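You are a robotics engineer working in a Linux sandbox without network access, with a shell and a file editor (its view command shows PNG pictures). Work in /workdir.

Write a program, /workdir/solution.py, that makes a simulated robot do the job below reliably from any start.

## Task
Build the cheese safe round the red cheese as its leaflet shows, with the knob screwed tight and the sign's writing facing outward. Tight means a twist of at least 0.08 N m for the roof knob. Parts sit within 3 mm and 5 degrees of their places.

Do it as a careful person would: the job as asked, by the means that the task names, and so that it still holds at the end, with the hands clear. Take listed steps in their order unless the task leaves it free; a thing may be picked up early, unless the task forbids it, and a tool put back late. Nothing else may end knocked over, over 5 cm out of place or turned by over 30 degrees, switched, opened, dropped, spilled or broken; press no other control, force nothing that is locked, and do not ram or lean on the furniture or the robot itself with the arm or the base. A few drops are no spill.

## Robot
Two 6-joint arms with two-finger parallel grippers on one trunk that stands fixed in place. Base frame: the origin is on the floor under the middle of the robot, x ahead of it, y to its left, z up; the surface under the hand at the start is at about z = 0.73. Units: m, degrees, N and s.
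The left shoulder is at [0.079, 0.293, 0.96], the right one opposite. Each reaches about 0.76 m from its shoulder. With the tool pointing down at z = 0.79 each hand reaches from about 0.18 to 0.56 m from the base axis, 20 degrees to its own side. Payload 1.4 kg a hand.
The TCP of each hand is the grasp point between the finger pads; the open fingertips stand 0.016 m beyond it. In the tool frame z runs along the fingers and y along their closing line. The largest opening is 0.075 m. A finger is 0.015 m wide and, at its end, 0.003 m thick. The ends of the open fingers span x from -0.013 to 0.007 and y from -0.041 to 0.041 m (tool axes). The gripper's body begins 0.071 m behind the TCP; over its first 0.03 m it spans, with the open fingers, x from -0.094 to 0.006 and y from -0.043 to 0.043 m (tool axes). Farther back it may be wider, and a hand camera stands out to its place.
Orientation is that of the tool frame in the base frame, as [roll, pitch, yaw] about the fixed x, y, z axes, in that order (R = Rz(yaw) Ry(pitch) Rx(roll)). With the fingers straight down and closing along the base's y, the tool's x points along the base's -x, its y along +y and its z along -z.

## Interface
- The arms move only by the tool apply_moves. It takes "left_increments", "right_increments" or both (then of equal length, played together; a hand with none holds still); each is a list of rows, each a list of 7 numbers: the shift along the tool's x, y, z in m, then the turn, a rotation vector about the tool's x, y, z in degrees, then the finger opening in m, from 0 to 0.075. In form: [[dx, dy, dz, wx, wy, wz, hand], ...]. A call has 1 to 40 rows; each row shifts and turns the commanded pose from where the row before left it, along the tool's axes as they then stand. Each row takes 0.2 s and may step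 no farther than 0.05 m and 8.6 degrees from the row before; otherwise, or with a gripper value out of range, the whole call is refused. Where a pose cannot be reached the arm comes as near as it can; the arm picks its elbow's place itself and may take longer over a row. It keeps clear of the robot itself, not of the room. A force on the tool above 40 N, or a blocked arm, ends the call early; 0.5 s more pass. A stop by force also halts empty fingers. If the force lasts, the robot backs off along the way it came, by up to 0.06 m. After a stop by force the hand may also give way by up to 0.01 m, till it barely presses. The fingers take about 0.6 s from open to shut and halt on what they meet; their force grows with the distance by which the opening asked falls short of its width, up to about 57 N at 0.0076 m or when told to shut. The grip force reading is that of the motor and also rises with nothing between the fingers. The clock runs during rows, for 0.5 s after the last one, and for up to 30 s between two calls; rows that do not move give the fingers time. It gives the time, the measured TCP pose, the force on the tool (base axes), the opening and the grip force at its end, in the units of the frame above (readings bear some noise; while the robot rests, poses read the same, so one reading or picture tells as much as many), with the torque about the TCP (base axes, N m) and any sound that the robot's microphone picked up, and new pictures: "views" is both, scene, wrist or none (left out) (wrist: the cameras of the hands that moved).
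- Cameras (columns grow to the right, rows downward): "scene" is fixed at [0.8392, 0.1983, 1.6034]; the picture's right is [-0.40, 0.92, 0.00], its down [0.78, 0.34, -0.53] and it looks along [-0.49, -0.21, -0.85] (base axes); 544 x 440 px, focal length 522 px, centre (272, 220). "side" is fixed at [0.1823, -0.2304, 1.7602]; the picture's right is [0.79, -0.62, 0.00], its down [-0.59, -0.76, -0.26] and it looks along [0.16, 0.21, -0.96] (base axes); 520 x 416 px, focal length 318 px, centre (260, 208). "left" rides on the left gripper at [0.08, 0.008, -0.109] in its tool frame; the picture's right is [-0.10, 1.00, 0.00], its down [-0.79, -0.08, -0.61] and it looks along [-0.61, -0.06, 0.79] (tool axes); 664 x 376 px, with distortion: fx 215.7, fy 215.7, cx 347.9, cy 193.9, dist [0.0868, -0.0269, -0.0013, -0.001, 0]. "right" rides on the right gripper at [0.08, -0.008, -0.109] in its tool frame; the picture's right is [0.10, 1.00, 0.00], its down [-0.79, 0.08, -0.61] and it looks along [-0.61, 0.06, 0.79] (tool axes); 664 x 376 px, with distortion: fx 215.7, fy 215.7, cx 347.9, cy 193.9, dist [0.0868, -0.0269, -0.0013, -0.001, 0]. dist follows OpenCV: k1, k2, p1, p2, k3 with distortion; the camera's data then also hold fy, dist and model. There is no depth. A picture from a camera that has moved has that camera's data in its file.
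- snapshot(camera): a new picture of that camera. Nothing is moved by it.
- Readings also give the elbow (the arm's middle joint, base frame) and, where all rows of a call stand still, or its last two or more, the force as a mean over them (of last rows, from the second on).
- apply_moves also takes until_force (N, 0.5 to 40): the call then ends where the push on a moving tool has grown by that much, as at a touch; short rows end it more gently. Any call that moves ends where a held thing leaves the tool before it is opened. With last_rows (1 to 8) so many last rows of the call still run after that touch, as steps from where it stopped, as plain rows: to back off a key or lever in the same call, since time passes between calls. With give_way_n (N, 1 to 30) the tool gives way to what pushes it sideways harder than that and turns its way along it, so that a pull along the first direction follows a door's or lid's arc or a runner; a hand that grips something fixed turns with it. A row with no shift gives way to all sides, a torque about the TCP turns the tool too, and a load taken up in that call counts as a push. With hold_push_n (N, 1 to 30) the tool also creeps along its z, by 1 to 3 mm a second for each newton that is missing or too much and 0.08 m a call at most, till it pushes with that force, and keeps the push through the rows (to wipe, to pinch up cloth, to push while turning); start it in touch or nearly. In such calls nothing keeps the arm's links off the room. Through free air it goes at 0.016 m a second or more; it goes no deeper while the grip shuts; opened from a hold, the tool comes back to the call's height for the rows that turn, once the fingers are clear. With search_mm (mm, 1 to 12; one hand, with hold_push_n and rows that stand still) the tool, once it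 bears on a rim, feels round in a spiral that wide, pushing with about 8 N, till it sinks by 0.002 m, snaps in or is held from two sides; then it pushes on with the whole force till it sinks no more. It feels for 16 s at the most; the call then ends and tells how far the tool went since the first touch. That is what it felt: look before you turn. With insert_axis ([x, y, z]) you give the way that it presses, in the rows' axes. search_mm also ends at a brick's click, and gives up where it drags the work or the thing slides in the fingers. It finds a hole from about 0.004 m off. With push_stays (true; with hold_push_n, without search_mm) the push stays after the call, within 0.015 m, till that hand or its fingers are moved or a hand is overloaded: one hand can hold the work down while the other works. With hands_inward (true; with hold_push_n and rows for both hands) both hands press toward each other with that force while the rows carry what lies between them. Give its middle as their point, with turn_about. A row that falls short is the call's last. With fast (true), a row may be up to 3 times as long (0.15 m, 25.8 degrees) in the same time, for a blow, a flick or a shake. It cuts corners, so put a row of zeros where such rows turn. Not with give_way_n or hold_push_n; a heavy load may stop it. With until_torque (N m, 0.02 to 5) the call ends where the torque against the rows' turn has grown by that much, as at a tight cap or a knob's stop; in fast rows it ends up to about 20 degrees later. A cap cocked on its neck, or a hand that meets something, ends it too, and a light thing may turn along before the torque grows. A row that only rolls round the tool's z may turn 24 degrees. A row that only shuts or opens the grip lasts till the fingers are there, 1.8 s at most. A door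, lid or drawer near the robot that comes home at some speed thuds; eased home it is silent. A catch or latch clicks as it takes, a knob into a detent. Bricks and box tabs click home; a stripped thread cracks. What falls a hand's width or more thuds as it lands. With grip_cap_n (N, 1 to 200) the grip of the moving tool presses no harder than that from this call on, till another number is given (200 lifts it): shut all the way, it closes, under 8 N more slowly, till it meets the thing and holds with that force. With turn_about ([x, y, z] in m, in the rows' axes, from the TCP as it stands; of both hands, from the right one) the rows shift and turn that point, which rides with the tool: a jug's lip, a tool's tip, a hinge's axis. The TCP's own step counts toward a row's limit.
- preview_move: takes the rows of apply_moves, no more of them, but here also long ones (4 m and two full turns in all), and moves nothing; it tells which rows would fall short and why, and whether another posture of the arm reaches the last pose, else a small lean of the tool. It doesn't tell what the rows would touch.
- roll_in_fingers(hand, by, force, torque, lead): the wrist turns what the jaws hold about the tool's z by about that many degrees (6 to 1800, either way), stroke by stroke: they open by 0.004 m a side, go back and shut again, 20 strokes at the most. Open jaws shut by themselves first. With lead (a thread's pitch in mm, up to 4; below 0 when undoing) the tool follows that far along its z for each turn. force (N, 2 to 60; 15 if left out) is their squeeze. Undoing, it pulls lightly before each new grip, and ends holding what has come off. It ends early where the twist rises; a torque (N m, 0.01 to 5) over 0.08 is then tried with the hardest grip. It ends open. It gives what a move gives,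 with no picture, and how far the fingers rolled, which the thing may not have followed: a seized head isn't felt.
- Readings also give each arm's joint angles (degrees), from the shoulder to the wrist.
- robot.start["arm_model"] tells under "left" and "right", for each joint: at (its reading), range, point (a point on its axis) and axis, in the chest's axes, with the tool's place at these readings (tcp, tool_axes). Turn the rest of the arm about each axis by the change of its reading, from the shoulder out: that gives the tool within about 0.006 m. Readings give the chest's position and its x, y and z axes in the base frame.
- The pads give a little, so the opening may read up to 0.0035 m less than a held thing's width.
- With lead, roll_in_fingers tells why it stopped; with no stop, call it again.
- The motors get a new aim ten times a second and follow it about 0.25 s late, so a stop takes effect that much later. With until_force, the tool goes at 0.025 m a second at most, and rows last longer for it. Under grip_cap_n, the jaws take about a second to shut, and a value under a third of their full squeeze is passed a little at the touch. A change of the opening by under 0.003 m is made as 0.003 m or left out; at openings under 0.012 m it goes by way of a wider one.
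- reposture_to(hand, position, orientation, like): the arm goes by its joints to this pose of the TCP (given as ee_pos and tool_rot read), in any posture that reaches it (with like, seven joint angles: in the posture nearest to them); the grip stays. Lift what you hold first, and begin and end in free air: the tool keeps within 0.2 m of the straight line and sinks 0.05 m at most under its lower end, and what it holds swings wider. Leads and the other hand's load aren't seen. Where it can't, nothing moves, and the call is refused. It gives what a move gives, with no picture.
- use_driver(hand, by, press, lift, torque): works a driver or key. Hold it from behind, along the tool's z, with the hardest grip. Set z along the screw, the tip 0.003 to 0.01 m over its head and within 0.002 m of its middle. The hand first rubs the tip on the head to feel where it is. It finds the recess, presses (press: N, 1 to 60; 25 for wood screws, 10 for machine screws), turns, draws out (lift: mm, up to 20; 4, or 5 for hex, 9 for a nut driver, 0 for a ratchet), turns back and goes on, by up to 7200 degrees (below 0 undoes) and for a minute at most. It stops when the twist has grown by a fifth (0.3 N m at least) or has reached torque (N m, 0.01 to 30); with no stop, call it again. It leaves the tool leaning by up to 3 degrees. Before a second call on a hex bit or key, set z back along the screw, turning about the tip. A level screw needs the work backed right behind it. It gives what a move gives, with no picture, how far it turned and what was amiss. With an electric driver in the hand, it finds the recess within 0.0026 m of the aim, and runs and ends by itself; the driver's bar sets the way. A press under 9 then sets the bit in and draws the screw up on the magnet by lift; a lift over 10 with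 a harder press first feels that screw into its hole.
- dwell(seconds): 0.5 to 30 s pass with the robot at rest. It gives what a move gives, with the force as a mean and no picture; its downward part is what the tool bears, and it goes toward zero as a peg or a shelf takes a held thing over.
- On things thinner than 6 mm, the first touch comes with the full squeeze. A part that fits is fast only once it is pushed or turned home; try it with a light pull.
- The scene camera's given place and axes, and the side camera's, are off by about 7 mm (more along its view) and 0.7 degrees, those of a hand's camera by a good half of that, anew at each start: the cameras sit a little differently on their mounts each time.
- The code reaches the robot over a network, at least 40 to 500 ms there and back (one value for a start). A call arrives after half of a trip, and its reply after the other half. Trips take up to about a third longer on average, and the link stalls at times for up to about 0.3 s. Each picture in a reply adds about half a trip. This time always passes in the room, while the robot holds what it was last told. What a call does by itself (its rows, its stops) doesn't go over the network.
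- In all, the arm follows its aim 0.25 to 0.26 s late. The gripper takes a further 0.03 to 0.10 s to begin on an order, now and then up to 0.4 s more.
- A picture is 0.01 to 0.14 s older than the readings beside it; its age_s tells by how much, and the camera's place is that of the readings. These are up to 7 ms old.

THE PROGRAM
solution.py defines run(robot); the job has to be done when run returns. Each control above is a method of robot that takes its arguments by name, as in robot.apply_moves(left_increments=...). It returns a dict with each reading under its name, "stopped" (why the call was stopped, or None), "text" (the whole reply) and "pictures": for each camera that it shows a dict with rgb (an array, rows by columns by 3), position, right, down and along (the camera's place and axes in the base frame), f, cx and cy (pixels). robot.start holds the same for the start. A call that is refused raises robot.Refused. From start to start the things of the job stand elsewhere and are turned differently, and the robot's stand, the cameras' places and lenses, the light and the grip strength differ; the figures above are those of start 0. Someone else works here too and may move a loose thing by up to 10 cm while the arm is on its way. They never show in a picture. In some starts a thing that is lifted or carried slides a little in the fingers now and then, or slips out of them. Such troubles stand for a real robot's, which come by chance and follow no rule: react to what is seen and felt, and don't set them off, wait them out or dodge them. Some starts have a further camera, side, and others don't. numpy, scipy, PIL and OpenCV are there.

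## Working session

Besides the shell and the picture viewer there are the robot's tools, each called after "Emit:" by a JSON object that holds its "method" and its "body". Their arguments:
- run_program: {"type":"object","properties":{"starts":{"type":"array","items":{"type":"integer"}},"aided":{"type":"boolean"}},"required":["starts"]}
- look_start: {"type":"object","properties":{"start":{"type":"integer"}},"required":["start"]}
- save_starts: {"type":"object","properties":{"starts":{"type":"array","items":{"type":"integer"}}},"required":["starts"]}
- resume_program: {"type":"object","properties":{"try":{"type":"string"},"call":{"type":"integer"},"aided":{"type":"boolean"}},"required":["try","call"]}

Start 0 reads:
time_s: 0.0
left_ee_pos: [0.3487, 0.1837, 0.9637]
left_tool_rot: [-179.8, -0.1, -180.0]
left_contact_force: [-0.3, -0.4, 0.8]
left_moment: [-0.01, -0.02, -0.03]
left_grip_width: 0.075
left_grip_force: 0.1
left_joint angles: [19.1, 17.7, 0.0, 87.7, 74.6, 89.7, 19.1]
left_elbow: [0.1551, 0.267, 1.2111]
right_ee_pos: [0.313, -0.1151, 0.9637]
right_tool_rot: [179.6, 0.0, -179.8]
right_contact_force: [-0.1, 0.3, 0.4]
right_moment: [0.01, -0.02, 0.01]
right_grip_width: 0.075
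right_grip_force: 0.0
right_joint angles: [31.8, 16.9, 0.0, 88.8, 74.1, 89.6, 31.6]
right_elbow: [0.1418, -0.2492, 1.213]
chest position: [0.0001, -0.0, 0.9601]
chest axes: [[1.0, 0.0, 0.0], [0.0, 1.0, 0.0], [0.0, 0.0, 1.0]]
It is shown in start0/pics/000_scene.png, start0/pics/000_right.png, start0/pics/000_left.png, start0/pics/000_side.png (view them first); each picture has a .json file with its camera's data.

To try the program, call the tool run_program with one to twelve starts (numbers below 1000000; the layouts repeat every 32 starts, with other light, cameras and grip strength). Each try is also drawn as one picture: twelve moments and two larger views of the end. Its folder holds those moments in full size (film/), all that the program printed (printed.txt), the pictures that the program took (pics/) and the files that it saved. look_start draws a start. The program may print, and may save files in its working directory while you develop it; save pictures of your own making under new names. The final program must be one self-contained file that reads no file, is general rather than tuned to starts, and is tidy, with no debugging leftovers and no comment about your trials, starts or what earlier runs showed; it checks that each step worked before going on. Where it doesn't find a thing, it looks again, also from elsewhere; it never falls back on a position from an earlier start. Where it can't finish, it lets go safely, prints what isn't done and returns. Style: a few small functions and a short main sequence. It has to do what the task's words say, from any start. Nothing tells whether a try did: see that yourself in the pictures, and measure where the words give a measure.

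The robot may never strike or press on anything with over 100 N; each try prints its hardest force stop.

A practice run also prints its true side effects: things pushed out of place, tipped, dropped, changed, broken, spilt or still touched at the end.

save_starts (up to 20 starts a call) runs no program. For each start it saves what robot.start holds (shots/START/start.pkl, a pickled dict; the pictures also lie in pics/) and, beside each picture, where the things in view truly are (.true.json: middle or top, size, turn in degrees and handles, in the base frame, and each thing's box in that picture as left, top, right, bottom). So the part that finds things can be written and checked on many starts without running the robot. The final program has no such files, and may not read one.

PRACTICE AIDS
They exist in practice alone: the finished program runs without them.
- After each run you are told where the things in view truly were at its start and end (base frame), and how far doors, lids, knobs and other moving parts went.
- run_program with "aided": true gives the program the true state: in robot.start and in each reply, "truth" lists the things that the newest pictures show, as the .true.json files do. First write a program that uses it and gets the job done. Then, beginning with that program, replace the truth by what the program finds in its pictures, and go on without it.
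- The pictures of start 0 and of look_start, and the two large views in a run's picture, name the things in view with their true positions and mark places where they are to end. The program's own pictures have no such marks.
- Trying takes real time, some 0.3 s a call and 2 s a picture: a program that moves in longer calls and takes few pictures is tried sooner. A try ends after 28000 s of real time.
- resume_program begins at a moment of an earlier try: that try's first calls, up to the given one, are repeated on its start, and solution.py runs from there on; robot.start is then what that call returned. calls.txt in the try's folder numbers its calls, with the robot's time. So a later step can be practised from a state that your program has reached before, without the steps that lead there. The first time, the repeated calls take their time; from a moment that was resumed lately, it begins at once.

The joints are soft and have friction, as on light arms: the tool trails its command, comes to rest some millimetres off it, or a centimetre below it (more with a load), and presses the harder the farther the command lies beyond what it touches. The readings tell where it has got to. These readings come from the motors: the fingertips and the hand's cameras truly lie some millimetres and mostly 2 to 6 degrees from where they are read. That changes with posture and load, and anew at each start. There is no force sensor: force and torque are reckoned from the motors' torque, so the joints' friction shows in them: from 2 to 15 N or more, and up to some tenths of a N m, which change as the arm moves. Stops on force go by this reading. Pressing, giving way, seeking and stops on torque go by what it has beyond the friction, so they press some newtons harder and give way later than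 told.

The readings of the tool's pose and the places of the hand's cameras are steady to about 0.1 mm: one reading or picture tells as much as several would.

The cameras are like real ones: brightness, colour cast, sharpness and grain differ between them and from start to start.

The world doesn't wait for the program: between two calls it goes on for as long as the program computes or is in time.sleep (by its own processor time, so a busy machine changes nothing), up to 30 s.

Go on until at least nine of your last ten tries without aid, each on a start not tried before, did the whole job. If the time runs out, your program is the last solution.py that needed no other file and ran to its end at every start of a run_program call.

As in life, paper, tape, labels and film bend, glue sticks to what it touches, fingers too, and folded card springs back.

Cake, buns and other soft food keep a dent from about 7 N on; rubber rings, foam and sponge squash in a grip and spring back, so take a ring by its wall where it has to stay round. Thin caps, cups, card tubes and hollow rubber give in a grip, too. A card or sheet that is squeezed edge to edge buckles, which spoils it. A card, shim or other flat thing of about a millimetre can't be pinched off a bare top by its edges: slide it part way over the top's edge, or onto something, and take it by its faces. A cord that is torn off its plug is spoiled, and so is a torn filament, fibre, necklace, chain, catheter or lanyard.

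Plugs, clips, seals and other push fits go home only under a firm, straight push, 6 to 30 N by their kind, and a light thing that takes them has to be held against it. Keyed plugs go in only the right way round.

```bash
cd /workdir; ls -laR . | head -60; cat start0/pics/*.json | head -100
```

```text
.:
total 16
drwxr-xr-x  4 agent agent 4096 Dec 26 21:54 .
drwxr-xr-x 22 root  root  4096 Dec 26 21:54 ..
drwxr-xr-x  2 agent agent 4096 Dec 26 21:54 pics
drwxr-xr-x  3 agent agent 4096 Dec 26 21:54 start0

./pics:
total 8
drwxr-xr-x 2 agent agent 4096 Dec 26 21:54 .
drwxr-xr-x 4 agent agent 4096 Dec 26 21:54 ..

./start0:
total 12
drwxr-xr-x 3 agent agent 4096 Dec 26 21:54 .
drwxr-xr-x 4 agent agent 4096 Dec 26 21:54 ..
drwxr-xr-x 2 agent agent 4096 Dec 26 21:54 pics

./start0/pics:
total 1444
drwxr-xr-x 2 agent agent   4096 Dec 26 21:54 .
drwxr-xr-x 3 agent agent   4096 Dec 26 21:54 ..
-rw-r--r-- 1 agent agent    277 Jan  1  1970 000_left.json
-rw-r--r-- 1 agent agent 313578 Jan  1  1970 000_left.png
-rw-r--r-- 1 agent agent    278 Jan  1  1970 000_right.json
-rw-r--r-- 1 agent agent 381749 Jan  1  1970 000_right.png
-rw-r--r-- 1 agent agent    198 Jan  1  1970 000_scene.json
-rw-r--r-- 1 agent agent 402584 Jan  1  1970 000_scene.png
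-rw-r--r-- 1 agent agent    199 Jan  1  1970 000_side.json
-rw-r--r-- 1 agent agent 348130 Jan  1  1970 000_side.png
{"position": [0.2688, 0.1922, 1.073], "right": [0.0965, 0.9953, -0.0041], "down": [0.7887, -0.074, 0.6103], "along": [0.6072, -0.0622, -0.7921], "f": 215.7, "cx": 347.9, "cy": 193.9, "fy": 215.7, "dist": [0.0868, -0.0269, -0.0013, -0.001, 0], "model": "radial", "age_s": 0.013}{"position": [0.2327, -0.1243, 1.0729], "right": [-0.1014, 0.9948, 0.0078], "down": [0.7875, 0.0754, 0.6117], "along": [0.6079, 0.0682, -0.7911], "f": 215.7, "cx": 347.9, "cy": 193.9, "fy": 215.7, "dist": [0.0868, -0.0269, -0.0013, -0.001, 0], "model": "radial", "age_s": 0.035}{"position": [0.8392, 0.1983, 1.6034], "right": [-0.3957, 0.9184, 0.0], "down": [0.7791, 0.3357, -0.5294], "along": [-0.4862, -0.2095, -0.8484], "f": 521.5, "cx": 272.0, "cy": 220.0, "age_s": 0.046}{"position": [0.1823, -0.2304, 1.7602], "right": [0.7883, -0.6153, 0.0], "down": [-0.5934, -0.7602, -0.2647], "along": [0.1629, 0.2087, -0.9643], "f": 317.9, "cx": 260.0, "cy": 208.0, "age_s": 0.043}
```

View /workdir/start0/pics/000_scene.png

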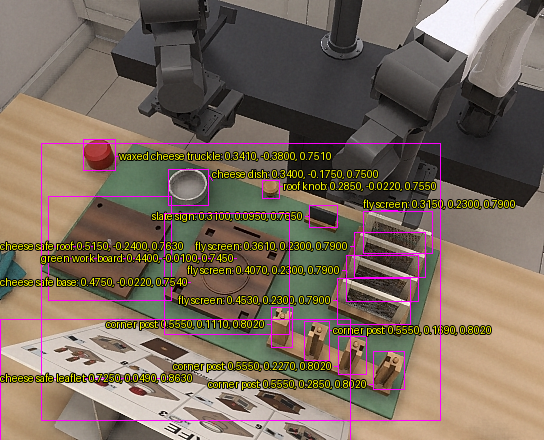

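View /workdir/start0/pics/000_right.png

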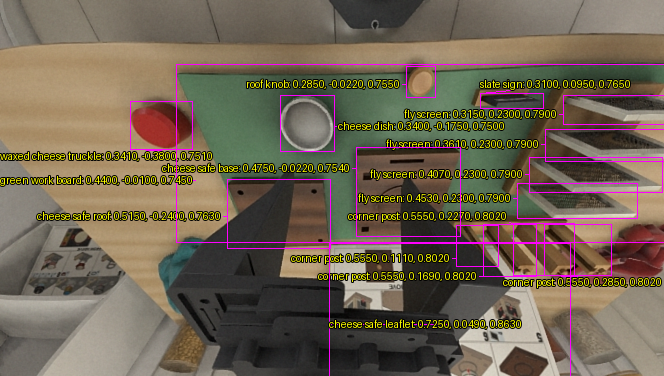

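View /workdir/start0/pics/000_left.png

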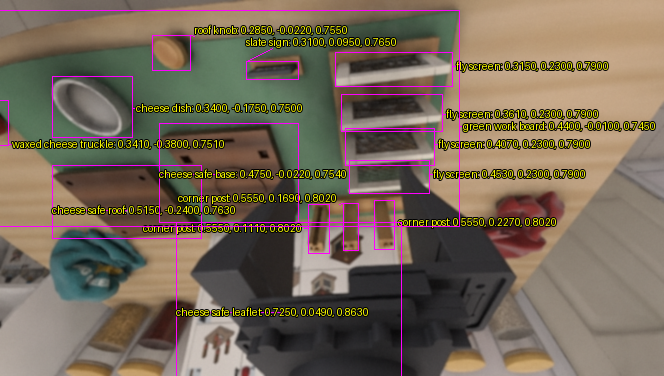

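View /workdir/start0/pics/000_side.png

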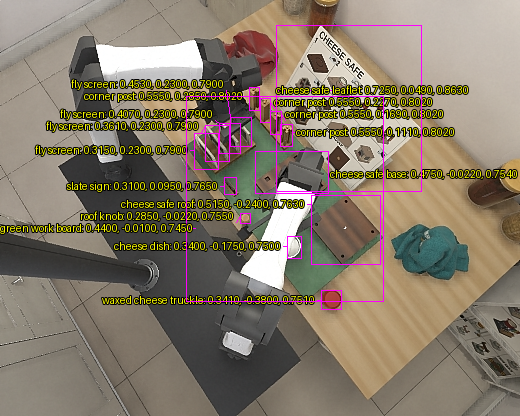

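Emit:
{"method": "save_starts", "body": {"starts": [0,1,2,3,4,5,6,7,8,9,10,11,12,13,14,15]}}

```text
shots/0: start.pkl, pics/000_scene.true.json, pics/000_right.true.json, pics/000_left.true.json, pics/000_side.true.json
shots/1: start.pkl, pics/000_scene.true.json, pics/000_right.true.json, pics/000_left.true.json, pics/000_side.true.json
shots/2: start.pkl, pics/000_scene.true.json, pics/000_right.true.json, pics/000_left.true.json, pics/000_side.true.json
shots/3: start.pkl, pics/000_scene.true.json, pics/000_right.true.json, pics/000_left.true.json, pics/000_side.true.json
shots/4: start.pkl, pics/000_scene.true.json, pics/000_right.true.json, pics/000_left.true.json, pics/000_side.true.json
shots/5: start.pkl, pics/000_scene.true.json, pics/000_right.true.json, pics/000_left.true.json, pics/000_side.true.json
shots/6: start.pkl, pics/000_scene.true.json, pics/000_right.true.json, pics/000_left.true.json, pics/000_side.true.json
shots/7: start.pkl, pics/000_scene.true.json, pics/000_right.true.json, pics/000_left.true.json, pics/000_side.true.json
shots/8: start.pkl, pics/000_scene.true.json, pics/000_right.true.json, pics/000_left.true.json, pics/000_side.true.json
shots/9: start.pkl, pics/000_scene.true.json, pics/000_right.true.json, pics/000_left.true.json, pics/000_side.true.json
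shots/10: start.pkl, pics/000_scene.true.json, pics/000_right.true.json, pics/000_left.true.json, pics/000_side.true.json
shots/11: start.pkl, pics/000_scene.true.json, pics/000_right.true.json, pics/000_left.true.json, pics/000_side.true.json
shots/12: start.pkl, pics/000_scene.true.json, pics/000_right.true.json, pics/000_left.true.json, pics/000_side.true.json
shots/13: start.pkl, pics/000_scene.true.json, pics/000_right.true.json, pics/000_left.true.json, pics/000_side.true.json
shots/14: start.pkl, pics/000_scene.true.json, pics/000_right.true.json, pics/000_left.true.json, pics/000_side.true.json
shots/15: start.pkl, pics/000_scene.true.json, pics/000_right.true.json, pics/000_left.true.json, pics/000_side.true.json
```

```bash
cd /workdir; ls -R shots | head -40; nproc; free -g; python3 -c "import cv2,scipy,numpy,sys;print(cv2.__version__,scipy.__version__,numpy.__version__,sys.version)"; pip list 2>/dev/null | head -50
```

```text
shots:
0
1
10
11
12
13
14
15
2
3
4
5
6
7
8
9

shots/0:
pics
start.pkl

shots/0/pics:
000_left.json
000_left.png
000_left.true.json
000_right.json
000_right.png
000_right.true.json
000_scene.json
000_scene.png
000_scene.true.json
000_side.json
000_side.png
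000_side.true.json

shots/1:
pics
start.pkl

2
               total        used        free      shared  buff/cache   available
Mem:               3           0           3           0           0           3
Swap:              0           0           0
4.12.0 1.16.1 2.3.5 3.13.15 (main, Aug  5 2026, 12:25:43) [GCC 15.3.0]
```

```bash
cd /workdir; cat shots/0/pics/000_scene.true.json; echo; python3 -c "
import pickle
s=pickle.load(open('shots/0/start.pkl','rb'))
for k,v in s.items():
    if k=='pictures':
        for c,p in v.items(): print(c,{a:(b.shape if hasattr(b,'shape') and b.ndim==3 else b) for a,b in p.items()})
    else: print(k,':',v)
"
```

```text
{"time_s": 0.0, "things": [{"name": "corner post", "centre": [0.555, 0.285, 0.802], "size": [0.024, 0.024, 0.118], "yaw": -90.0, "tilt": 0, "foot_top_z": [0.743, 0.861], "box": [373, 351, 404, 389]}, {"name": "corner post", "centre": [0.555, 0.227, 0.802], "size": [0.024, 0.024, 0.118], "yaw": 0.0, "tilt": 0, "foot_top_z": [0.743, 0.861], "box": [338, 336, 366, 374]}, {"name": "corner post", "centre": [0.555, 0.169, 0.802], "size": [0.024, 0.024, 0.118], "yaw": -90.0, "tilt": 0, "foot_top_z": [0.743, 0.861], "box": [304, 321, 329, 360]}, {"name": "corner post", "centre": [0.555, 0.111, 0.802], "size": [0.024, 0.024, 0.118], "yaw": -180.0, "tilt": 0, "foot_top_z": [0.743, 0.861], "box": [271, 307, 292, 347]}, {"name": "fly screen", "centre": [0.315, 0.23, 0.79], "size": [0.11, 0.007, 0.094], "yaw": -90.0, "tilt": 0, "foot_top_z": [0.743, 0.837], "box": [363, 211, 432, 253]}, {"name": "fly screen", "centre": [0.361, 0.23, 0.79], "size": [0.11, 0.007, 0.094], "yaw": -90.0, "tilt": 0, "foot_top_z": [0.743, 0.837], "box": [354, 232, 425, 277]}, {"name": "fly screen", "centre": [0.407, 0.23, 0.79], "size": [0.11, 0.007,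 0.094], "yaw": -90.0, "tilt": 0, "foot_top_z": [0.743, 0.837], "box": [346, 255, 418, 301]}, {"name": "fly screen", "centre": [0.453, 0.23, 0.79], "size": [0.11, 0.007, 0.094], "yaw": -90.0, "tilt": 0, "foot_top_z": [0.743, 0.837], "box": [337, 278, 410, 324]}, {"name": "cheese dish", "centre": [0.34, -0.175, 0.75], "size": [0.076, 0.076, 0.02], "yaw": -90.0, "tilt": 0, "foot_top_z": [0.74, 0.76], "box": [168, 169, 208, 205]}, {"name": "waxed cheese truckle", "centre": [0.341, -0.38, 0.751], "size": [0.056, 0.056, 0.042], "yaw": -114.0, "tilt": 0, "foot_top_z": [0.73, 0.772], "box": [83, 139, 115, 170]}, {"name": "cheese safe roof", "centre": [0.515, -0.24, 0.763], "size": [0.16, 0.16, 0.025], "yaw": -90.0, "tilt": 0, "foot_top_z": [0.751, 0.776], "box": [48, 196, 171, 300]}, {"name": "slate sign", "centre": [0.31, 0.095, 0.765], "size": [0.052, 0.005, 0.046], "yaw": -90.0, "tilt": 0, "foot_top_z": [0.742, 0.788], "box": [309, 205, 337, 227]}, {"name": "roof knob", "centre": [0.285, -0.022, 0.755], "size": [0.032, 0.032, 0.03], "yaw": 103.0, "tilt": 0, "foot_top_z": [0.74, 0.77], "box": [262, 180, 279, 198]}, {"name": "cheese safe base", "centre": [0.475, -0.022, 0.754], "size": [0.16, 0.181, 0.029], "yaw": -90.0, "tilt": 0, "foot_top_z": [0.74, 0.769], "box": [164, 213, 289, 334]}, {"name": "green work board", "centre": [0.44, -0.01, 0.745], "size": [0.66, 0.326, 0.03], "yaw": -90.0, "tilt": 0, "foot_top_z": [0.73, 0.76], "box": [41, 143, 440, 420]}, {"name": "cheese safe leaflet", "centre": [0.725, 0.049, 0.863], "size": [0.42, 0.193, 0.265], "yaw": -91.0, "tilt": 0, "foot_top_z": [0.73, 0.995], "box": [0, 319, 350, 440]}]}
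stopped : None
text : time_s: 0.0
left_ee_pos: [0.3487, 0.1837, 0.9637]
left_tool_rot: [-179.8, -0.1, -180.0]
left_contact_force: [-0.3, -0.4, 0.8]
left_moment: [-0.01, -0.02, -0.03]
left_grip_width: 0.075
left_grip_force: 0.1
left_joint angles: [19.1, 17.7, 0.0, 87.7, 74.6, 89.7, 19.1]
left_elbow: [0.1551, 0.267, 1.2111]
right_ee_pos: [0.313, -0.1151, 0.9637]
right_tool_rot: [179.6, 0.0, -179.8]
right_contact_force: [-0.1, 0.3, 0.4]
right_moment: [0.01, -0.02, 0.01]
right_grip_width: 0.075
right_grip_force: 0.0
right_joint angles: [31.8, 16.9, 0.0, 88.8, 74.1, 89.6, 31.6]
right_elbow: [0.1418, -0.2492, 1.213]
chest position: [0.0001, -0.0, 0.9601]
chest axes: [[1.0, 0.0, 0.0], [0.0, 1.0, 0.0], [0.0, 0.0, 1.0]]
time_s : 0.0
left_ee_pos : [0.3487, 0.1837, 0.9637]
left_tool_rot : [-179.8, -0.1, -180.0]
left_contact_force : [-0.3, -0.4, 0.8]
left_moment : [-0.01, -0.02, -0.03]
left_grip_width : 0.075
left_grip_force : 0.1
left_joint angles : [19.1, 17.7, 0.0, 87.7, 74.6, 89.7, 19.1]
left_elbow : [0.1551, 0.267, 1.2111]
right_ee_pos : [0.313, -0.1151, 0.9637]
right_tool_rot : [179.6, 0.0, -179.8]
right_contact_force : [-0.1, 0.3, 0.4]
right_moment : [0.01, -0.02, 0.01]
right_grip_width : 0.075
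right_grip_force : 0.0
right_joint angles : [31.8, 16.9, 0.0, 88.8, 74.1, 89.6, 31.6]
right_elbow : [0.1418, -0.2492, 1.213]
chest position : [0.0001, -0.0, 0.9601]
chest axes : [[1.0, 0.0, 0.0], [0.0, 1.0, 0.0], [0.0, 0.0, 1.0]]
scene {'position': array([0.8392, 0.1983, 1.6034]), 'right': array([-0.3957,  0.9184,  0.    ]), 'down': array([ 0.7791,  0.3357, -0.5294]), 'along': array([-0.4862, -0.2095, -0.8484]), 'f': 521.5, 'cx': 272.0, 'cy': 220.0, 'age_s': 0.046, 'rgb': (440, 544, 3)}
right {'position': array([ 0.2327, -0.1243,  1.0729]), 'right': array([-0.1014,  0.9948,  0.0078]), 'down': array([0.7875, 0.0754, 0.6117]), 'along': array([ 0.6079,  0.0682, -0.7911]), 'f': 215.7, 'cx': 347.9, 'cy': 193.9, 'fy': 215.7, 'dist': array([ 0.0868, -0.0269, -0.0013, -0.001 ,  0.    ]), 'model': 'radial', 'age_s': 0.035, 'rgb': (376, 664, 3)}
left {'position': array([0.2688, 0.1922, 1.073 ]), 'right': array([ 0.0965,  0.9953, -0.0041]), 'down': array([ 0.7887, -0.074 ,  0.6103]), 'along': array([ 0.6072, -0.0622, -0.7921]), 'f': 215.7, 'cx': 347.9, 'cy': 193.9, 'fy': 215.7, 'dist': array([ 0.0868, -0.0269, -0.0013, -0.001 ,  0.    ]), 'model': 'radial', 'age_s': 0.013, 'rgb': (376, 664, 3)}
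side {'position': array([ 0.1823, -0.2304,  1.7602]), 'right': array([ 0.7883, -0.6153,  0.    ]), 'down': array([-0.5934, -0.7602, -0.2647]), 'along': array([ 0.1629,  0.2087, -0.9643]), 'f': 317.9, 'cx': 260.0, 'cy': 208.0, 'age_s': 0.043, 'rgb': (416, 520, 3)}
arm_model : {'left': {'at': [19.12, 17.73, 0.0, 87.73, 74.56, 89.75, 19.13], 'range': [[-148.0, 173.0], [-88.0, 118.0], [0.0, 0.0], [2.0, 175.0], [-88.0, 88.0], [2.0, 178.0], [-118.0, 118.0]], 'point': [[0.06, 0.3, -0.0409], [0.0789, 0.2934, 0.0], [0.0789, 0.2934, 0.0], [0.1548, 0.2671, 0.2515], [0.3931, 0.1845, 0.244], [0.4304, 0.1716, 0.17], [0.393, 0.1844, 0.1347]], 'axis': [[0.0, 0.0, -1.0], [0.3275, 0.9449, 0.0], [0.0, 0.0, 0.0], [0.3275, 0.9449, 0.0], [0.3275, 0.9449, 0.0], [0.9449, -0.3275, -0.0004], [0.0018, 0.0041, 1.0]], 'slides': [False, False, False, False, False, False, False], 'tcp': [0.3488, 0.1839, 0.0038], 'tool_axes': [[-1.0, -0.0002, 0.0018], [-0.0002, 1.0, -0.0041], [-0.0018, -0.0041, -1.0]]}, 'right': {'at': [31.76, 16.92, 0.0, 88.76, 74.13, 89.61, 31.61], 'range': [[-148.0, 173.0], [-88.0, 118.0], [0.0, 0.0], [2.0, 175.0], [-88.0, 88.0], [2.0, 178.0], [-118.0, 118.0]], 'point': [[0.06, -0.3, -0.0409], [0.077, -0.2895, 0.0], [0.077, -0.2895, 0.0], [0.1423, -0.249, 0.2526], [0.3566, -0.1163, 0.2442], [0.3905, -0.0954, 0.1703], [0.3569, -0.1159, 0.1349]], 'axis': [[0.0, 0.0, 1.0], [-0.5264, 0.8502, 0.0], [0.0, 0.0, 0.0], [-0.5264, 0.8502, 0.0], [-0.5264, 0.8502, 0.0], [-0.8502, -0.5264, -0.0035], [-0.0006, 0.0076, -1.0]], 'slides': [False, False, False, False, False, False, False], 'tcp': [0.3128, -0.1151, 0.0039], 'tool_axes': [[-1.0, -0.0027, 0.0006], [-0.0027, 1.0, 0.0076], [-0.0006, 0.0076, -1.0]]}}
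```

```bash
cd /workdir; mkdir -p v; python3 -c "
from PIL import Image
for c in ['scene','side','left','right']:
    im=Image.open(f'shots/0/pics/000_{c}.png'); im.resize((int(im.width*2.5),int(im.height*2.5)),Image.LANCZOS).save(f'v/0_{c}.png')
"
```

```text
(no output)
```

View /workdir/v/0_scene.png

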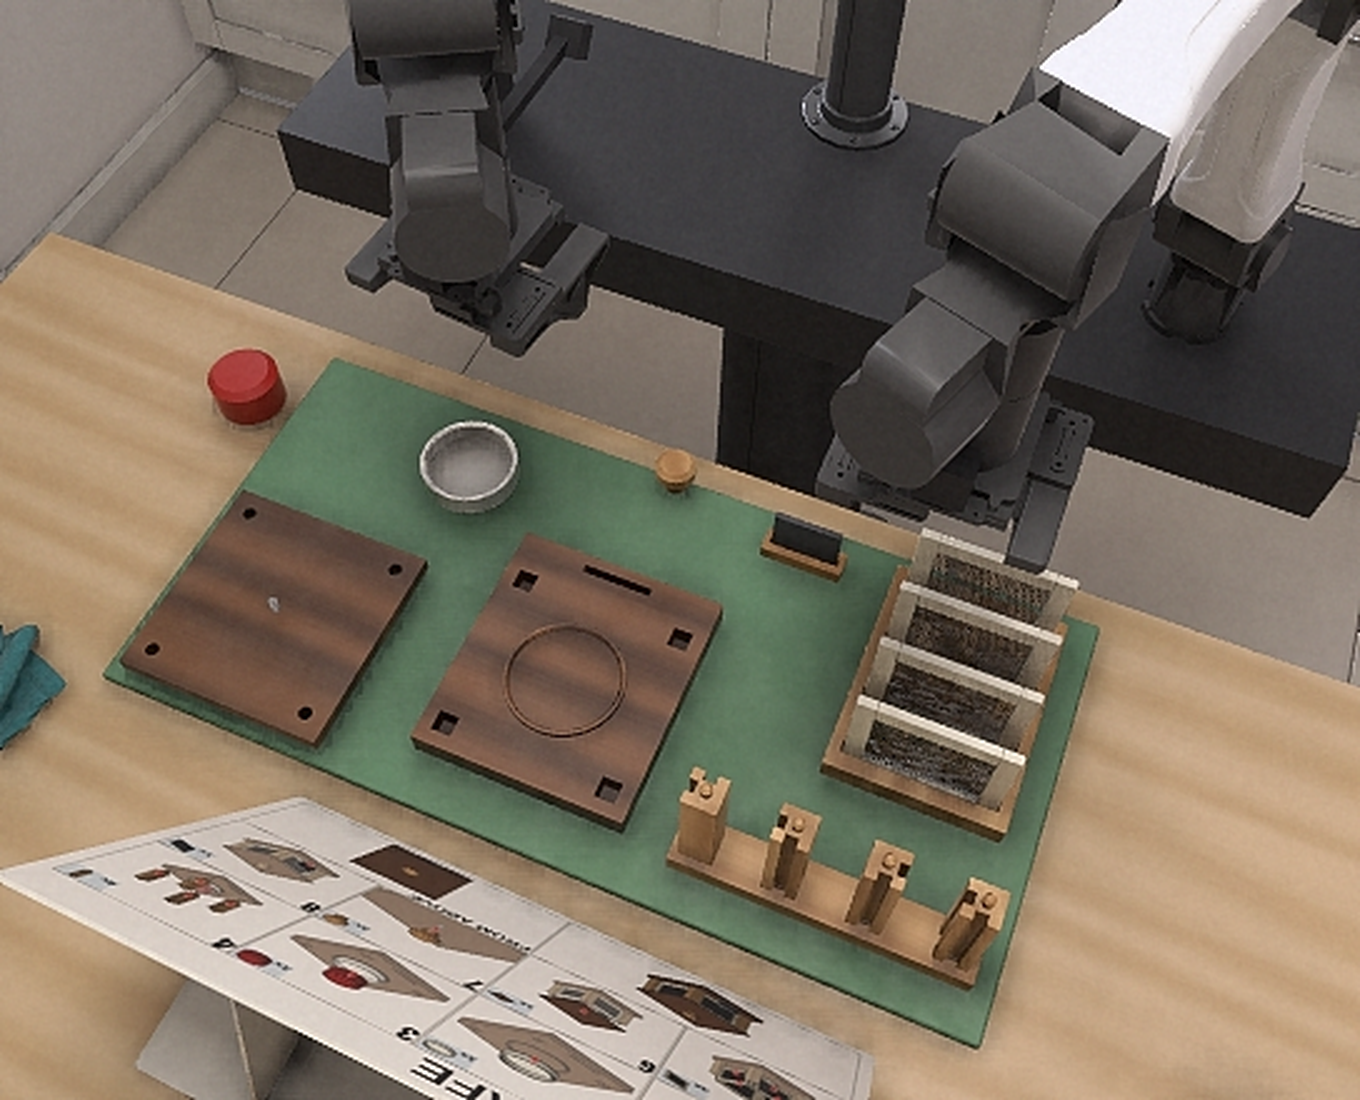

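View /workdir/v/0_side.png

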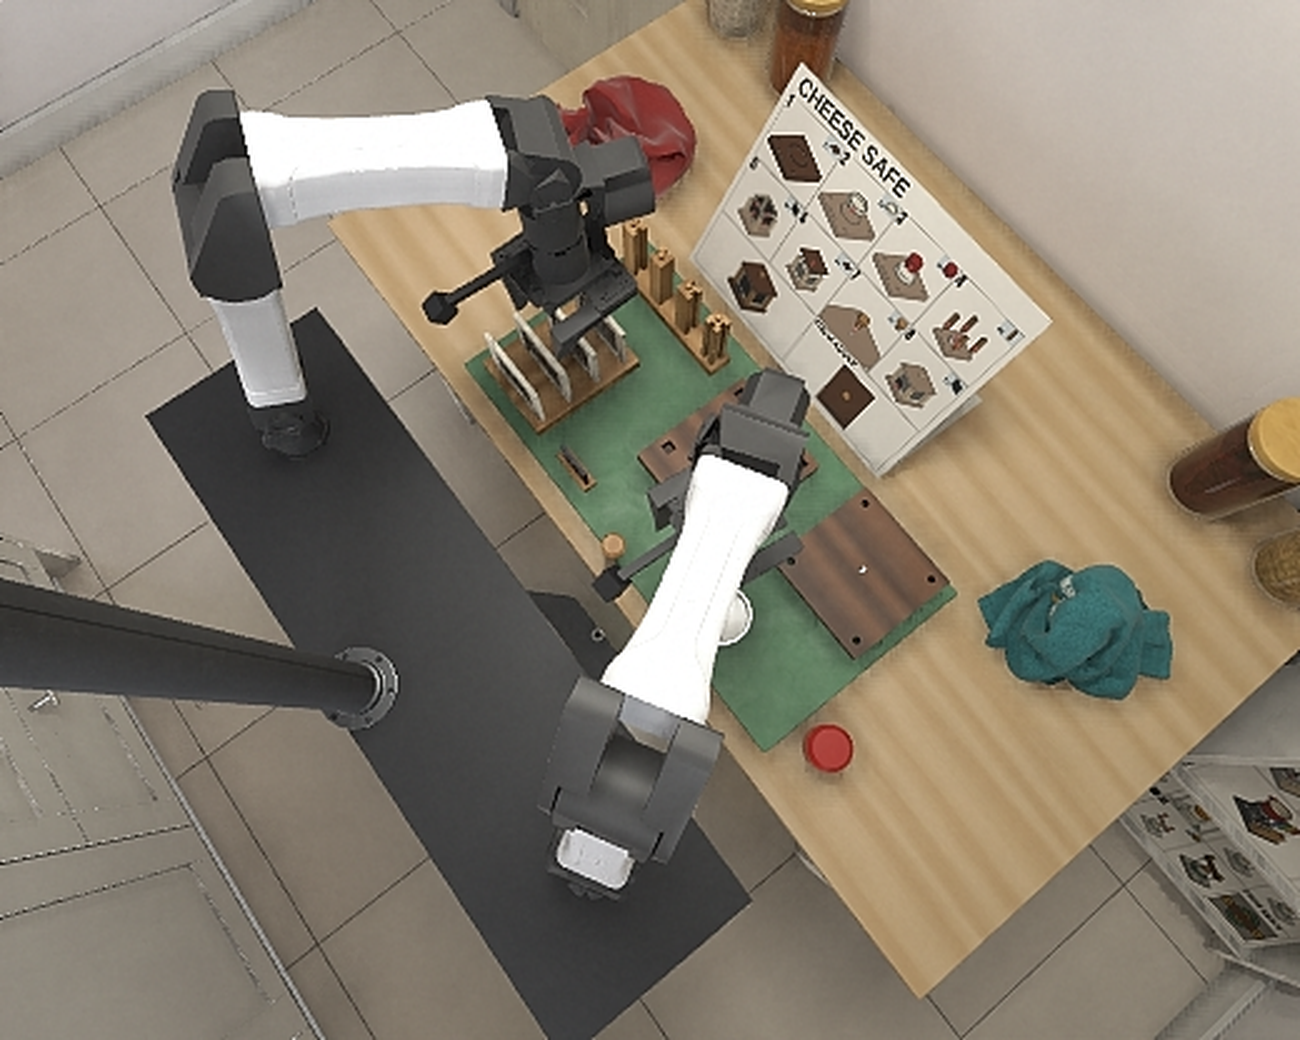

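Emit:
{"method": "save_starts", "body": {"starts": [16,17,18,19,20,21,22,23,24,25,26,27,28,29,30,31]}}

```text
shots/16: start.pkl, pics/000_scene.true.json, pics/000_right.true.json, pics/000_left.true.json, pics/000_side.true.json
shots/17: start.pkl, pics/000_scene.true.json, pics/000_right.true.json, pics/000_left.true.json, pics/000_side.true.json
shots/18: start.pkl, pics/000_scene.true.json, pics/000_right.true.json, pics/000_left.true.json, pics/000_side.true.json
shots/19: start.pkl, pics/000_scene.true.json, pics/000_right.true.json, pics/000_left.true.json, pics/000_side.true.json
shots/20: start.pkl, pics/000_scene.true.json, pics/000_right.true.json, pics/000_left.true.json, pics/000_side.true.json
shots/21: start.pkl, pics/000_scene.true.json, pics/000_right.true.json, pics/000_left.true.json, pics/000_side.true.json
shots/22: start.pkl, pics/000_scene.true.json, pics/000_right.true.json, pics/000_left.true.json, pics/000_side.true.json
shots/23: start.pkl, pics/000_scene.true.json, pics/000_right.true.json, pics/000_left.true.json, pics/000_side.true.json
shots/24: start.pkl, pics/000_scene.true.json, pics/000_right.true.json, pics/000_left.true.json, pics/000_side.true.json
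shots/25: start.pkl, pics/000_scene.true.json, pics/000_right.true.json, pics/000_left.true.json, pics/000_side.true.json
shots/26: start.pkl, pics/000_scene.true.json, pics/000_right.true.json, pics/000_left.true.json, pics/000_side.true.json
shots/27: start.pkl, pics/000_scene.true.json, pics/000_right.true.json, pics/000_left.true.json, pics/000_side.true.json
shots/28: start.pkl, pics/000_scene.true.json, pics/000_right.true.json, pics/000_left.true.json, pics/000_side.true.json
shots/29: start.pkl, pics/000_scene.true.json, pics/000_right.true.json, pics/000_left.true.json, pics/000_side.true.json
shots/30: start.pkl, pics/000_scene.true.json, pics/000_right.true.json, pics/000_left.true.json, pics/000_side.true.json
shots/31: start.pkl, pics/000_scene.true.json, pics/000_right.true.json, pics/000_left.true.json, pics/000_side.true.json
```

```bash
cd /workdir; python3 -c "
from PIL import Image
W=Image.new('RGB',(544*4,440*4))
for i in range(16):
    W.paste(Image.open(f'shots/{i}/pics/000_scene.png').resize((544,440)),((i%4)*544,(i//4)*440))
W.save('v/scenes.png')
"
python3 - <<'E'
import json,glob,pickle
for i in range(16):
    s=pickle.load(open(f'/workdir/shots/{i}/start.pkl','rb'))
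    t={}
    for f in glob.glob(f'/workdir/shots/{i}/pics/*.true.json'):
        for x in json.load(open(f))['things']:
            t[(x['name'],tuple(x['centre']))]=x
    print('---',i,list(s['pictures']),[p['rgb'].shape for p in s['pictures'].values()],s['left_ee_pos'],s['right_ee_pos'],s['chest position'], s['pictures']['scene']['position'])
    if i<6:
      for k in sorted(t): print('   ',k,t[k]['size'],t[k]['yaw'])
E
```

```text
--- 0 ['scene', 'right', 'left', 'side'] [(440, 544, 3), (376, 664, 3), (376, 664, 3), (416, 520, 3)] [0.3487, 0.1837, 0.9637] [0.313, -0.1151, 0.9637] [0.0001, -0.0, 0.9601] [0.8392 0.1983 1.6034]
    ('cheese dish', (0.34, -0.175, 0.75)) [0.076, 0.076, 0.02] -90.0
    ('cheese safe base', (0.475, -0.022, 0.754)) [0.16, 0.181, 0.029] -90.0
    ('cheese safe leaflet', (0.725, 0.049, 0.863)) [0.42, 0.193, 0.265] -91.0
    ('cheese safe roof', (0.515, -0.24, 0.763)) [0.16, 0.16, 0.025] -90.0
    ('corner post', (0.555, 0.111, 0.802)) [0.024, 0.024, 0.118] -180.0
    ('corner post', (0.555, 0.169, 0.802)) [0.024, 0.024, 0.118] -90.0
    ('corner post', (0.555, 0.227, 0.802)) [0.024, 0.024, 0.118] 0.0
    ('corner post', (0.555, 0.285, 0.802)) [0.024, 0.024, 0.118] -90.0
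    ('fly screen', (0.315, 0.23, 0.79)) [0.11, 0.007, 0.094] -90.0
    ('fly screen', (0.361, 0.23, 0.79)) [0.11, 0.007, 0.094] -90.0
    ('fly screen', (0.407, 0.23, 0.79)) [0.11, 0.007, 0.094] -90.0
    ('fly screen', (0.453, 0.23, 0.79)) [0.11, 0.007, 0.094] -90.0
    ('green work board', (0.44, -0.01, 0.745)) [0.66, 0.326, 0.03] -90.0
    ('roof knob', (0.285, -0.022, 0.755)) [0.032, 0.032, 0.03] 103.0
    ('slate sign', (0.31, 0.095, 0.765)) [0.052, 0.005, 0.046] -90.0
    ('waxed cheese truckle', (0.341, -0.38, 0.751)) [0.056, 0.056, 0.042] -114.0
--- 1 ['scene', 'right', 'left', 'side'] [(440, 544, 3), (376, 664, 3), (376, 664, 3), (416, 520, 3)] [0.3409, 0.1977, 0.9639] [0.3157, -0.1062, 0.964] [0.0, 0.0, 0.9602] [0.8674 0.4777 1.4456]
    ('cheese dish', (0.392, -0.197, 0.75)) [0.076, 0.076, 0.02] 30.0
    ('cheese safe base', (0.524, -0.022, 0.754)) [0.16, 0.181, 0.029] -90.0
    ('cheese safe roof', (0.565, -0.24, 0.763)) [0.16, 0.16, 0.025] -90.0
    ('corner post', (0.605, 0.111, 0.802)) [0.024, 0.024, 0.118] 180.0
    ('corner post', (0.605, 0.169, 0.802)) [0.024, 0.024, 0.118] -90.0
    ('corner post', (0.605, 0.227, 0.802)) [0.024, 0.024, 0.118] 0.0
    ('corner post', (0.605, 0.285, 0.802)) [0.024, 0.024, 0.118] -90.0
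    ('fly screen', (0.365, 0.23, 0.79)) [0.11, 0.007, 0.094] -90.0
    ('fly screen', (0.411, 0.23, 0.79)) [0.11, 0.007, 0.094] -90.0
    ('fly screen', (0.457, 0.23, 0.79)) [0.11, 0.007, 0.094] -90.0
    ('fly screen', (0.503, 0.23, 0.79)) [0.11, 0.007, 0.094] -90.0
    ('green work board', (0.49, -0.01, 0.745)) [0.66, 0.326, 0.03] -90.0
    ('roof knob', (0.409, 0.143, 0.755)) [0.032, 0.032, 0.03] 79.0
    ('slate sign', (0.36, 0.095, 0.765)) [0.052, 0.005, 0.046] -90.0
    ('waxed cheese truckle', (0.369, -0.301, 0.761)) [0.056, 0.056, 0.042] 21.0
--- 2 ['scene', 'right', 'left', 'side'] [(440, 544, 3), (376, 664, 3), (376, 664, 3), (416, 520, 3)] [0.2827, 0.179, 1.025] [0.3187, -0.101, 0.9638] [0.0001, -0.0002, 0.96] [0.3203 0.7194 1.3352]
    ('cheese dish', (0.376, -0.184, 0.75)) [0.076, 0.076, 0.02] 175.0
    ('cheese safe base', (0.525, -0.022, 0.754)) [0.16, 0.181, 0.029] -90.0
    ('cheese safe roof', (0.565, -0.24, 0.763)) [0.16, 0.16, 0.025] -90.0
    ('corner post', (0.605, 0.111, 0.802)) [0.024, 0.024, 0.118] -180.0
    ('corner post', (0.605, 0.169, 0.802)) [0.024, 0.024, 0.118] -90.0
    ('corner post', (0.605, 0.227, 0.802)) [0.024, 0.024, 0.118] 0.0
    ('corner post', (0.605, 0.285, 0.802)) [0.024, 0.024, 0.118] -90.0
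    ('fly screen', (0.365, 0.23, 0.79)) [0.11, 0.007, 0.094] -90.0
    ('fly screen', (0.411, 0.23, 0.79)) [0.11, 0.007, 0.094] -90.0
    ('fly screen', (0.457, 0.23, 0.79)) [0.11, 0.007, 0.094] -90.0
    ('fly screen', (0.503, 0.23, 0.79)) [0.11, 0.007, 0.094] -90.0
    ('green work board', (0.49, -0.01, 0.745)) [0.66, 0.326, 0.03] -90.0
    ('roof knob', (0.318, 0.129, 0.745)) [0.032, 0.032, 0.03] 168.0
    ('slate sign', (0.36, 0.095, 0.765)) [0.052, 0.005, 0.046] -90.0
    ('waxed cheese truckle', (0.356, -0.362, 0.756)) [0.056, 0.056, 0.042] 85.0
--- 3 ['scene', 'right', 'left', 'side'] [(440, 544, 3), (376, 664, 3), (376, 664, 3), (416, 520, 3)] [0.3506, 0.1821, 0.9638] [0.2975, -0.1527, 1.0086] [-0.0002, 0.0001, 0.9599] [0.0887 1.1261 1.9558]
    ('cheese dish', (0.39, -0.225, 0.75)) [0.076, 0.076, 0.02] -90.0
    ('cheese safe base', (0.524, -0.072, 0.754)) [0.16, 0.181, 0.029] -90.0
    ('cheese safe roof', (0.565, -0.29, 0.763)) [0.16, 0.16, 0.025] -90.0
    ('corner post', (0.605, 0.061, 0.802)) [0.024, 0.024, 0.118] -180.0
    ('corner post', (0.605, 0.119, 0.802)) [0.024, 0.024, 0.118] -90.0
    ('corner post', (0.605, 0.177, 0.802)) [0.024, 0.024, 0.118] 0.0
    ('corner post', (0.605, 0.235, 0.802)) [0.024, 0.024, 0.118] -90.0
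    ('fly screen', (0.365, 0.18, 0.79)) [0.11, 0.007, 0.094] -90.0
    ('fly screen', (0.411, 0.18, 0.79)) [0.11, 0.007, 0.094] -90.0
    ('fly screen', (0.457, 0.18, 0.79)) [0.11, 0.007, 0.094] -90.0
    ('fly screen', (0.503, 0.18, 0.79)) [0.11, 0.007, 0.094] -90.0
    ('green work board', (0.49, -0.06, 0.745)) [0.66, 0.326, 0.03] -90.0
    ('roof knob', (0.33, -0.016, 0.755)) [0.032, 0.032, 0.03] 119.0
    ('slate sign', (0.36, 0.045, 0.765)) [0.052, 0.005, 0.046] -90.0
    ('waxed cheese truckle', (0.394, -0.383, 0.761)) [0.056, 0.056, 0.042] 86.0
--- 4 ['scene', 'right', 'left', 'side'] [(440, 544, 3), (376, 664, 3), (376, 664, 3), (416, 520, 3)] [0.2468, 0.4806, 1.0135] [0.3058, -0.1325, 0.9639] [-0.0001, 0.0, 0.96] [0.1681 0.5771 1.674 ]
    ('cheese dish', (0.39, -0.175, 0.75)) [0.076, 0.076, 0.02] -90.0
    ('cheese safe base', (0.525, -0.022, 0.754)) [0.16, 0.181, 0.029] -90.0
    ('cheese safe roof', (0.565, -0.24, 0.763)) [0.16, 0.16, 0.025] -90.0
    ('corner post', (0.605, 0.111, 0.802)) [0.024, 0.024, 0.118] -180.0
    ('corner post', (0.605, 0.169, 0.802)) [0.024, 0.024, 0.118] -90.0
    ('corner post', (0.605, 0.227, 0.802)) [0.024, 0.024, 0.118] 0.0
    ('corner post', (0.605, 0.285, 0.802)) [0.024, 0.024, 0.118] -90.0
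    ('fly screen', (0.365, 0.23, 0.79)) [0.11, 0.007, 0.094] -90.0
    ('fly screen', (0.411, 0.23, 0.79)) [0.11, 0.007, 0.094] -90.0
    ('fly screen', (0.457, 0.23, 0.79)) [0.11, 0.007, 0.094] -90.0
    ('fly screen', (0.503, 0.23, 0.79)) [0.11, 0.007, 0.094] -90.0
    ('green work board', (0.49, -0.01, 0.745)) [0.66, 0.326, 0.03] -90.0
    ('roof knob', (0.366, 0.027, 0.755)) [0.032, 0.032, 0.03] 142.0
    ('slate sign', (0.36, 0.095, 0.765)) [0.052, 0.005, 0.046] -90.0
    ('waxed cheese truckle', (0.406, -0.366, 0.755)) [0.056, 0.056, 0.042] 163.0
--- 5 ['scene', 'right', 'left', 'side'] [(440, 544, 3), (376, 664, 3), (376, 664, 3), (416, 520, 3)] [0.3275, 0.2217, 0.9646] [0.2672, -0.0573, 0.9639] [-0.0, -0.0001, 0.9599] [ 0.2792 -0.758   1.344 ]
    ('cheese dish', (0.401, -0.114, 0.75)) [0.076, 0.076, 0.02] 77.0
    ('cheese safe base', (0.524, 0.028, 0.754)) [0.16, 0.181, 0.029] -90.0
    ('cheese safe roof', (0.565, -0.19, 0.763)) [0.16, 0.16, 0.025] -90.0
    ('corner post', (0.605, 0.161, 0.802)) [0.024, 0.024, 0.118] 180.0
    ('corner post', (0.605, 0.219, 0.802)) [0.024, 0.024, 0.118] -90.0
    ('corner post', (0.605, 0.277, 0.802)) [0.024, 0.024, 0.118] 0.0
    ('corner post', (0.605, 0.335, 0.802)) [0.024, 0.024, 0.118] -90.0
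    ('fly screen', (0.365, 0.28, 0.79)) [0.11, 0.007, 0.094] -90.0
    ('fly screen', (0.411, 0.28, 0.79)) [0.11, 0.007, 0.094] -90.0
    ('fly screen', (0.457, 0.28, 0.79)) [0.11, 0.007, 0.094] -90.0
    ('fly screen', (0.503, 0.28, 0.79)) [0.11, 0.007, 0.094] -90.0
    ('green work board', (0.49, 0.04, 0.745)) [0.66, 0.326, 0.03] -90.0
    ('roof knob', (0.358, -0.018, 0.755)) [0.032, 0.032, 0.03] -23.0
    ('slate sign', (0.36, 0.145, 0.765)) [0.052, 0.005, 0.046] -90.0
    ('waxed cheese truckle', (0.365, -0.32, 0.751)) [0.056, 0.056, 0.042] -85.0
--- 6 ['scene', 'right', 'left', 'side'] [(440, 544, 3), (376, 664, 3), (376, 664, 3), (416, 520, 3)] [0.348, 0.1856, 0.9639] [0.3079, -0.1273, 0.9639] [0.0, -0.0, 0.96] [0.8357 0.442  1.4666]
--- 7 ['scene', 'right', 'left', 'side'] [(440, 544, 3), (376, 664, 3), (376, 664, 3), (416, 520, 3)] [0.3437, 0.1929, 0.9634] [0.2654, -0.0646, 0.9648] [0.0001, 0.0001, 0.96] [ 0.5422 -0.752   1.878 ]
--- 8 ['scene', 'right', 'left', 'side'] [(440, 544, 3), (376, 664, 3), (376, 664, 3), (416, 520, 3)] [0.2292, 0.4959, 1.0085] [0.2693, -0.0402, 0.9642] [-0.0001, -0.0002, 0.9599] [0.6176 0.61   1.7386]
--- 9 ['scene', 'right', 'left', 'side'] [(440, 544, 3), (376, 664, 3), (376, 664, 3), (416, 520, 3)] [0.2576, 0.4697, 0.9624] [0.3121, -0.1159, 0.9865] [0.0001, -0.0002, 0.9597] [ 0.3064 -1.1565  1.5768]
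--- 10 ['scene', 'right', 'left', 'side'] [(440, 544, 3), (376, 664, 3), (376, 664, 3), (416, 520, 3)] [0.3022, 0.2524, 1.0088] [0.322, -0.0861, 0.9635] [0.0, 0.0001, 0.96] [0.0318 0.6537 1.3489]
--- 11 ['scene', 'right', 'left', 'side'] [(440, 544, 3), (376, 664, 3), (376, 664, 3), (416, 520, 3)] [0.2959, 0.1544, 1.0284] [0.2575, -0.0936, 1.0177] [0.0002, 0.0002, 0.96] [ 0.1794 -0.7917  1.4716]
--- 12 ['scene', 'right', 'left', 'side'] [(440, 544, 3), (376, 664, 3), (376, 664, 3), (416, 520, 3)] [0.3422, 0.1975, 0.9638] [0.3015, -0.1431, 1.0034] [-0.0, -0.0001, 0.96] [0.9556 0.3205 1.5128]
--- 13 ['scene', 'right', 'left', 'side'] [(440, 544, 3), (376, 664, 3), (376, 664, 3), (416, 520, 3)] [0.3065, 0.1324, 1.0028] [0.3032, -0.1375, 0.9958] [0.0, -0.0001, 0.96] [0.2575 0.9026 1.6762]
--- 14 ['scene', 'right', 'left', 'side'] [(440, 544, 3), (376, 664, 3), (376, 664, 3), (416, 520, 3)] [0.2474, 0.4804, 1.008] [0.2643, -0.0672, 0.995] [0.0003, 0.0, 0.9601] [ 0.2242 -0.6676  1.4939]
--- 15 ['scene', 'right', 'left', 'side'] [(440, 544, 3), (376, 664, 3), (376, 664, 3), (416, 520, 3)] [0.2616, 0.4662, 0.9626] [0.3484, -0.1845, 0.9638] [-0.0, 0.0001, 0.9599] [0.2678 0.574  1.686 ]
```

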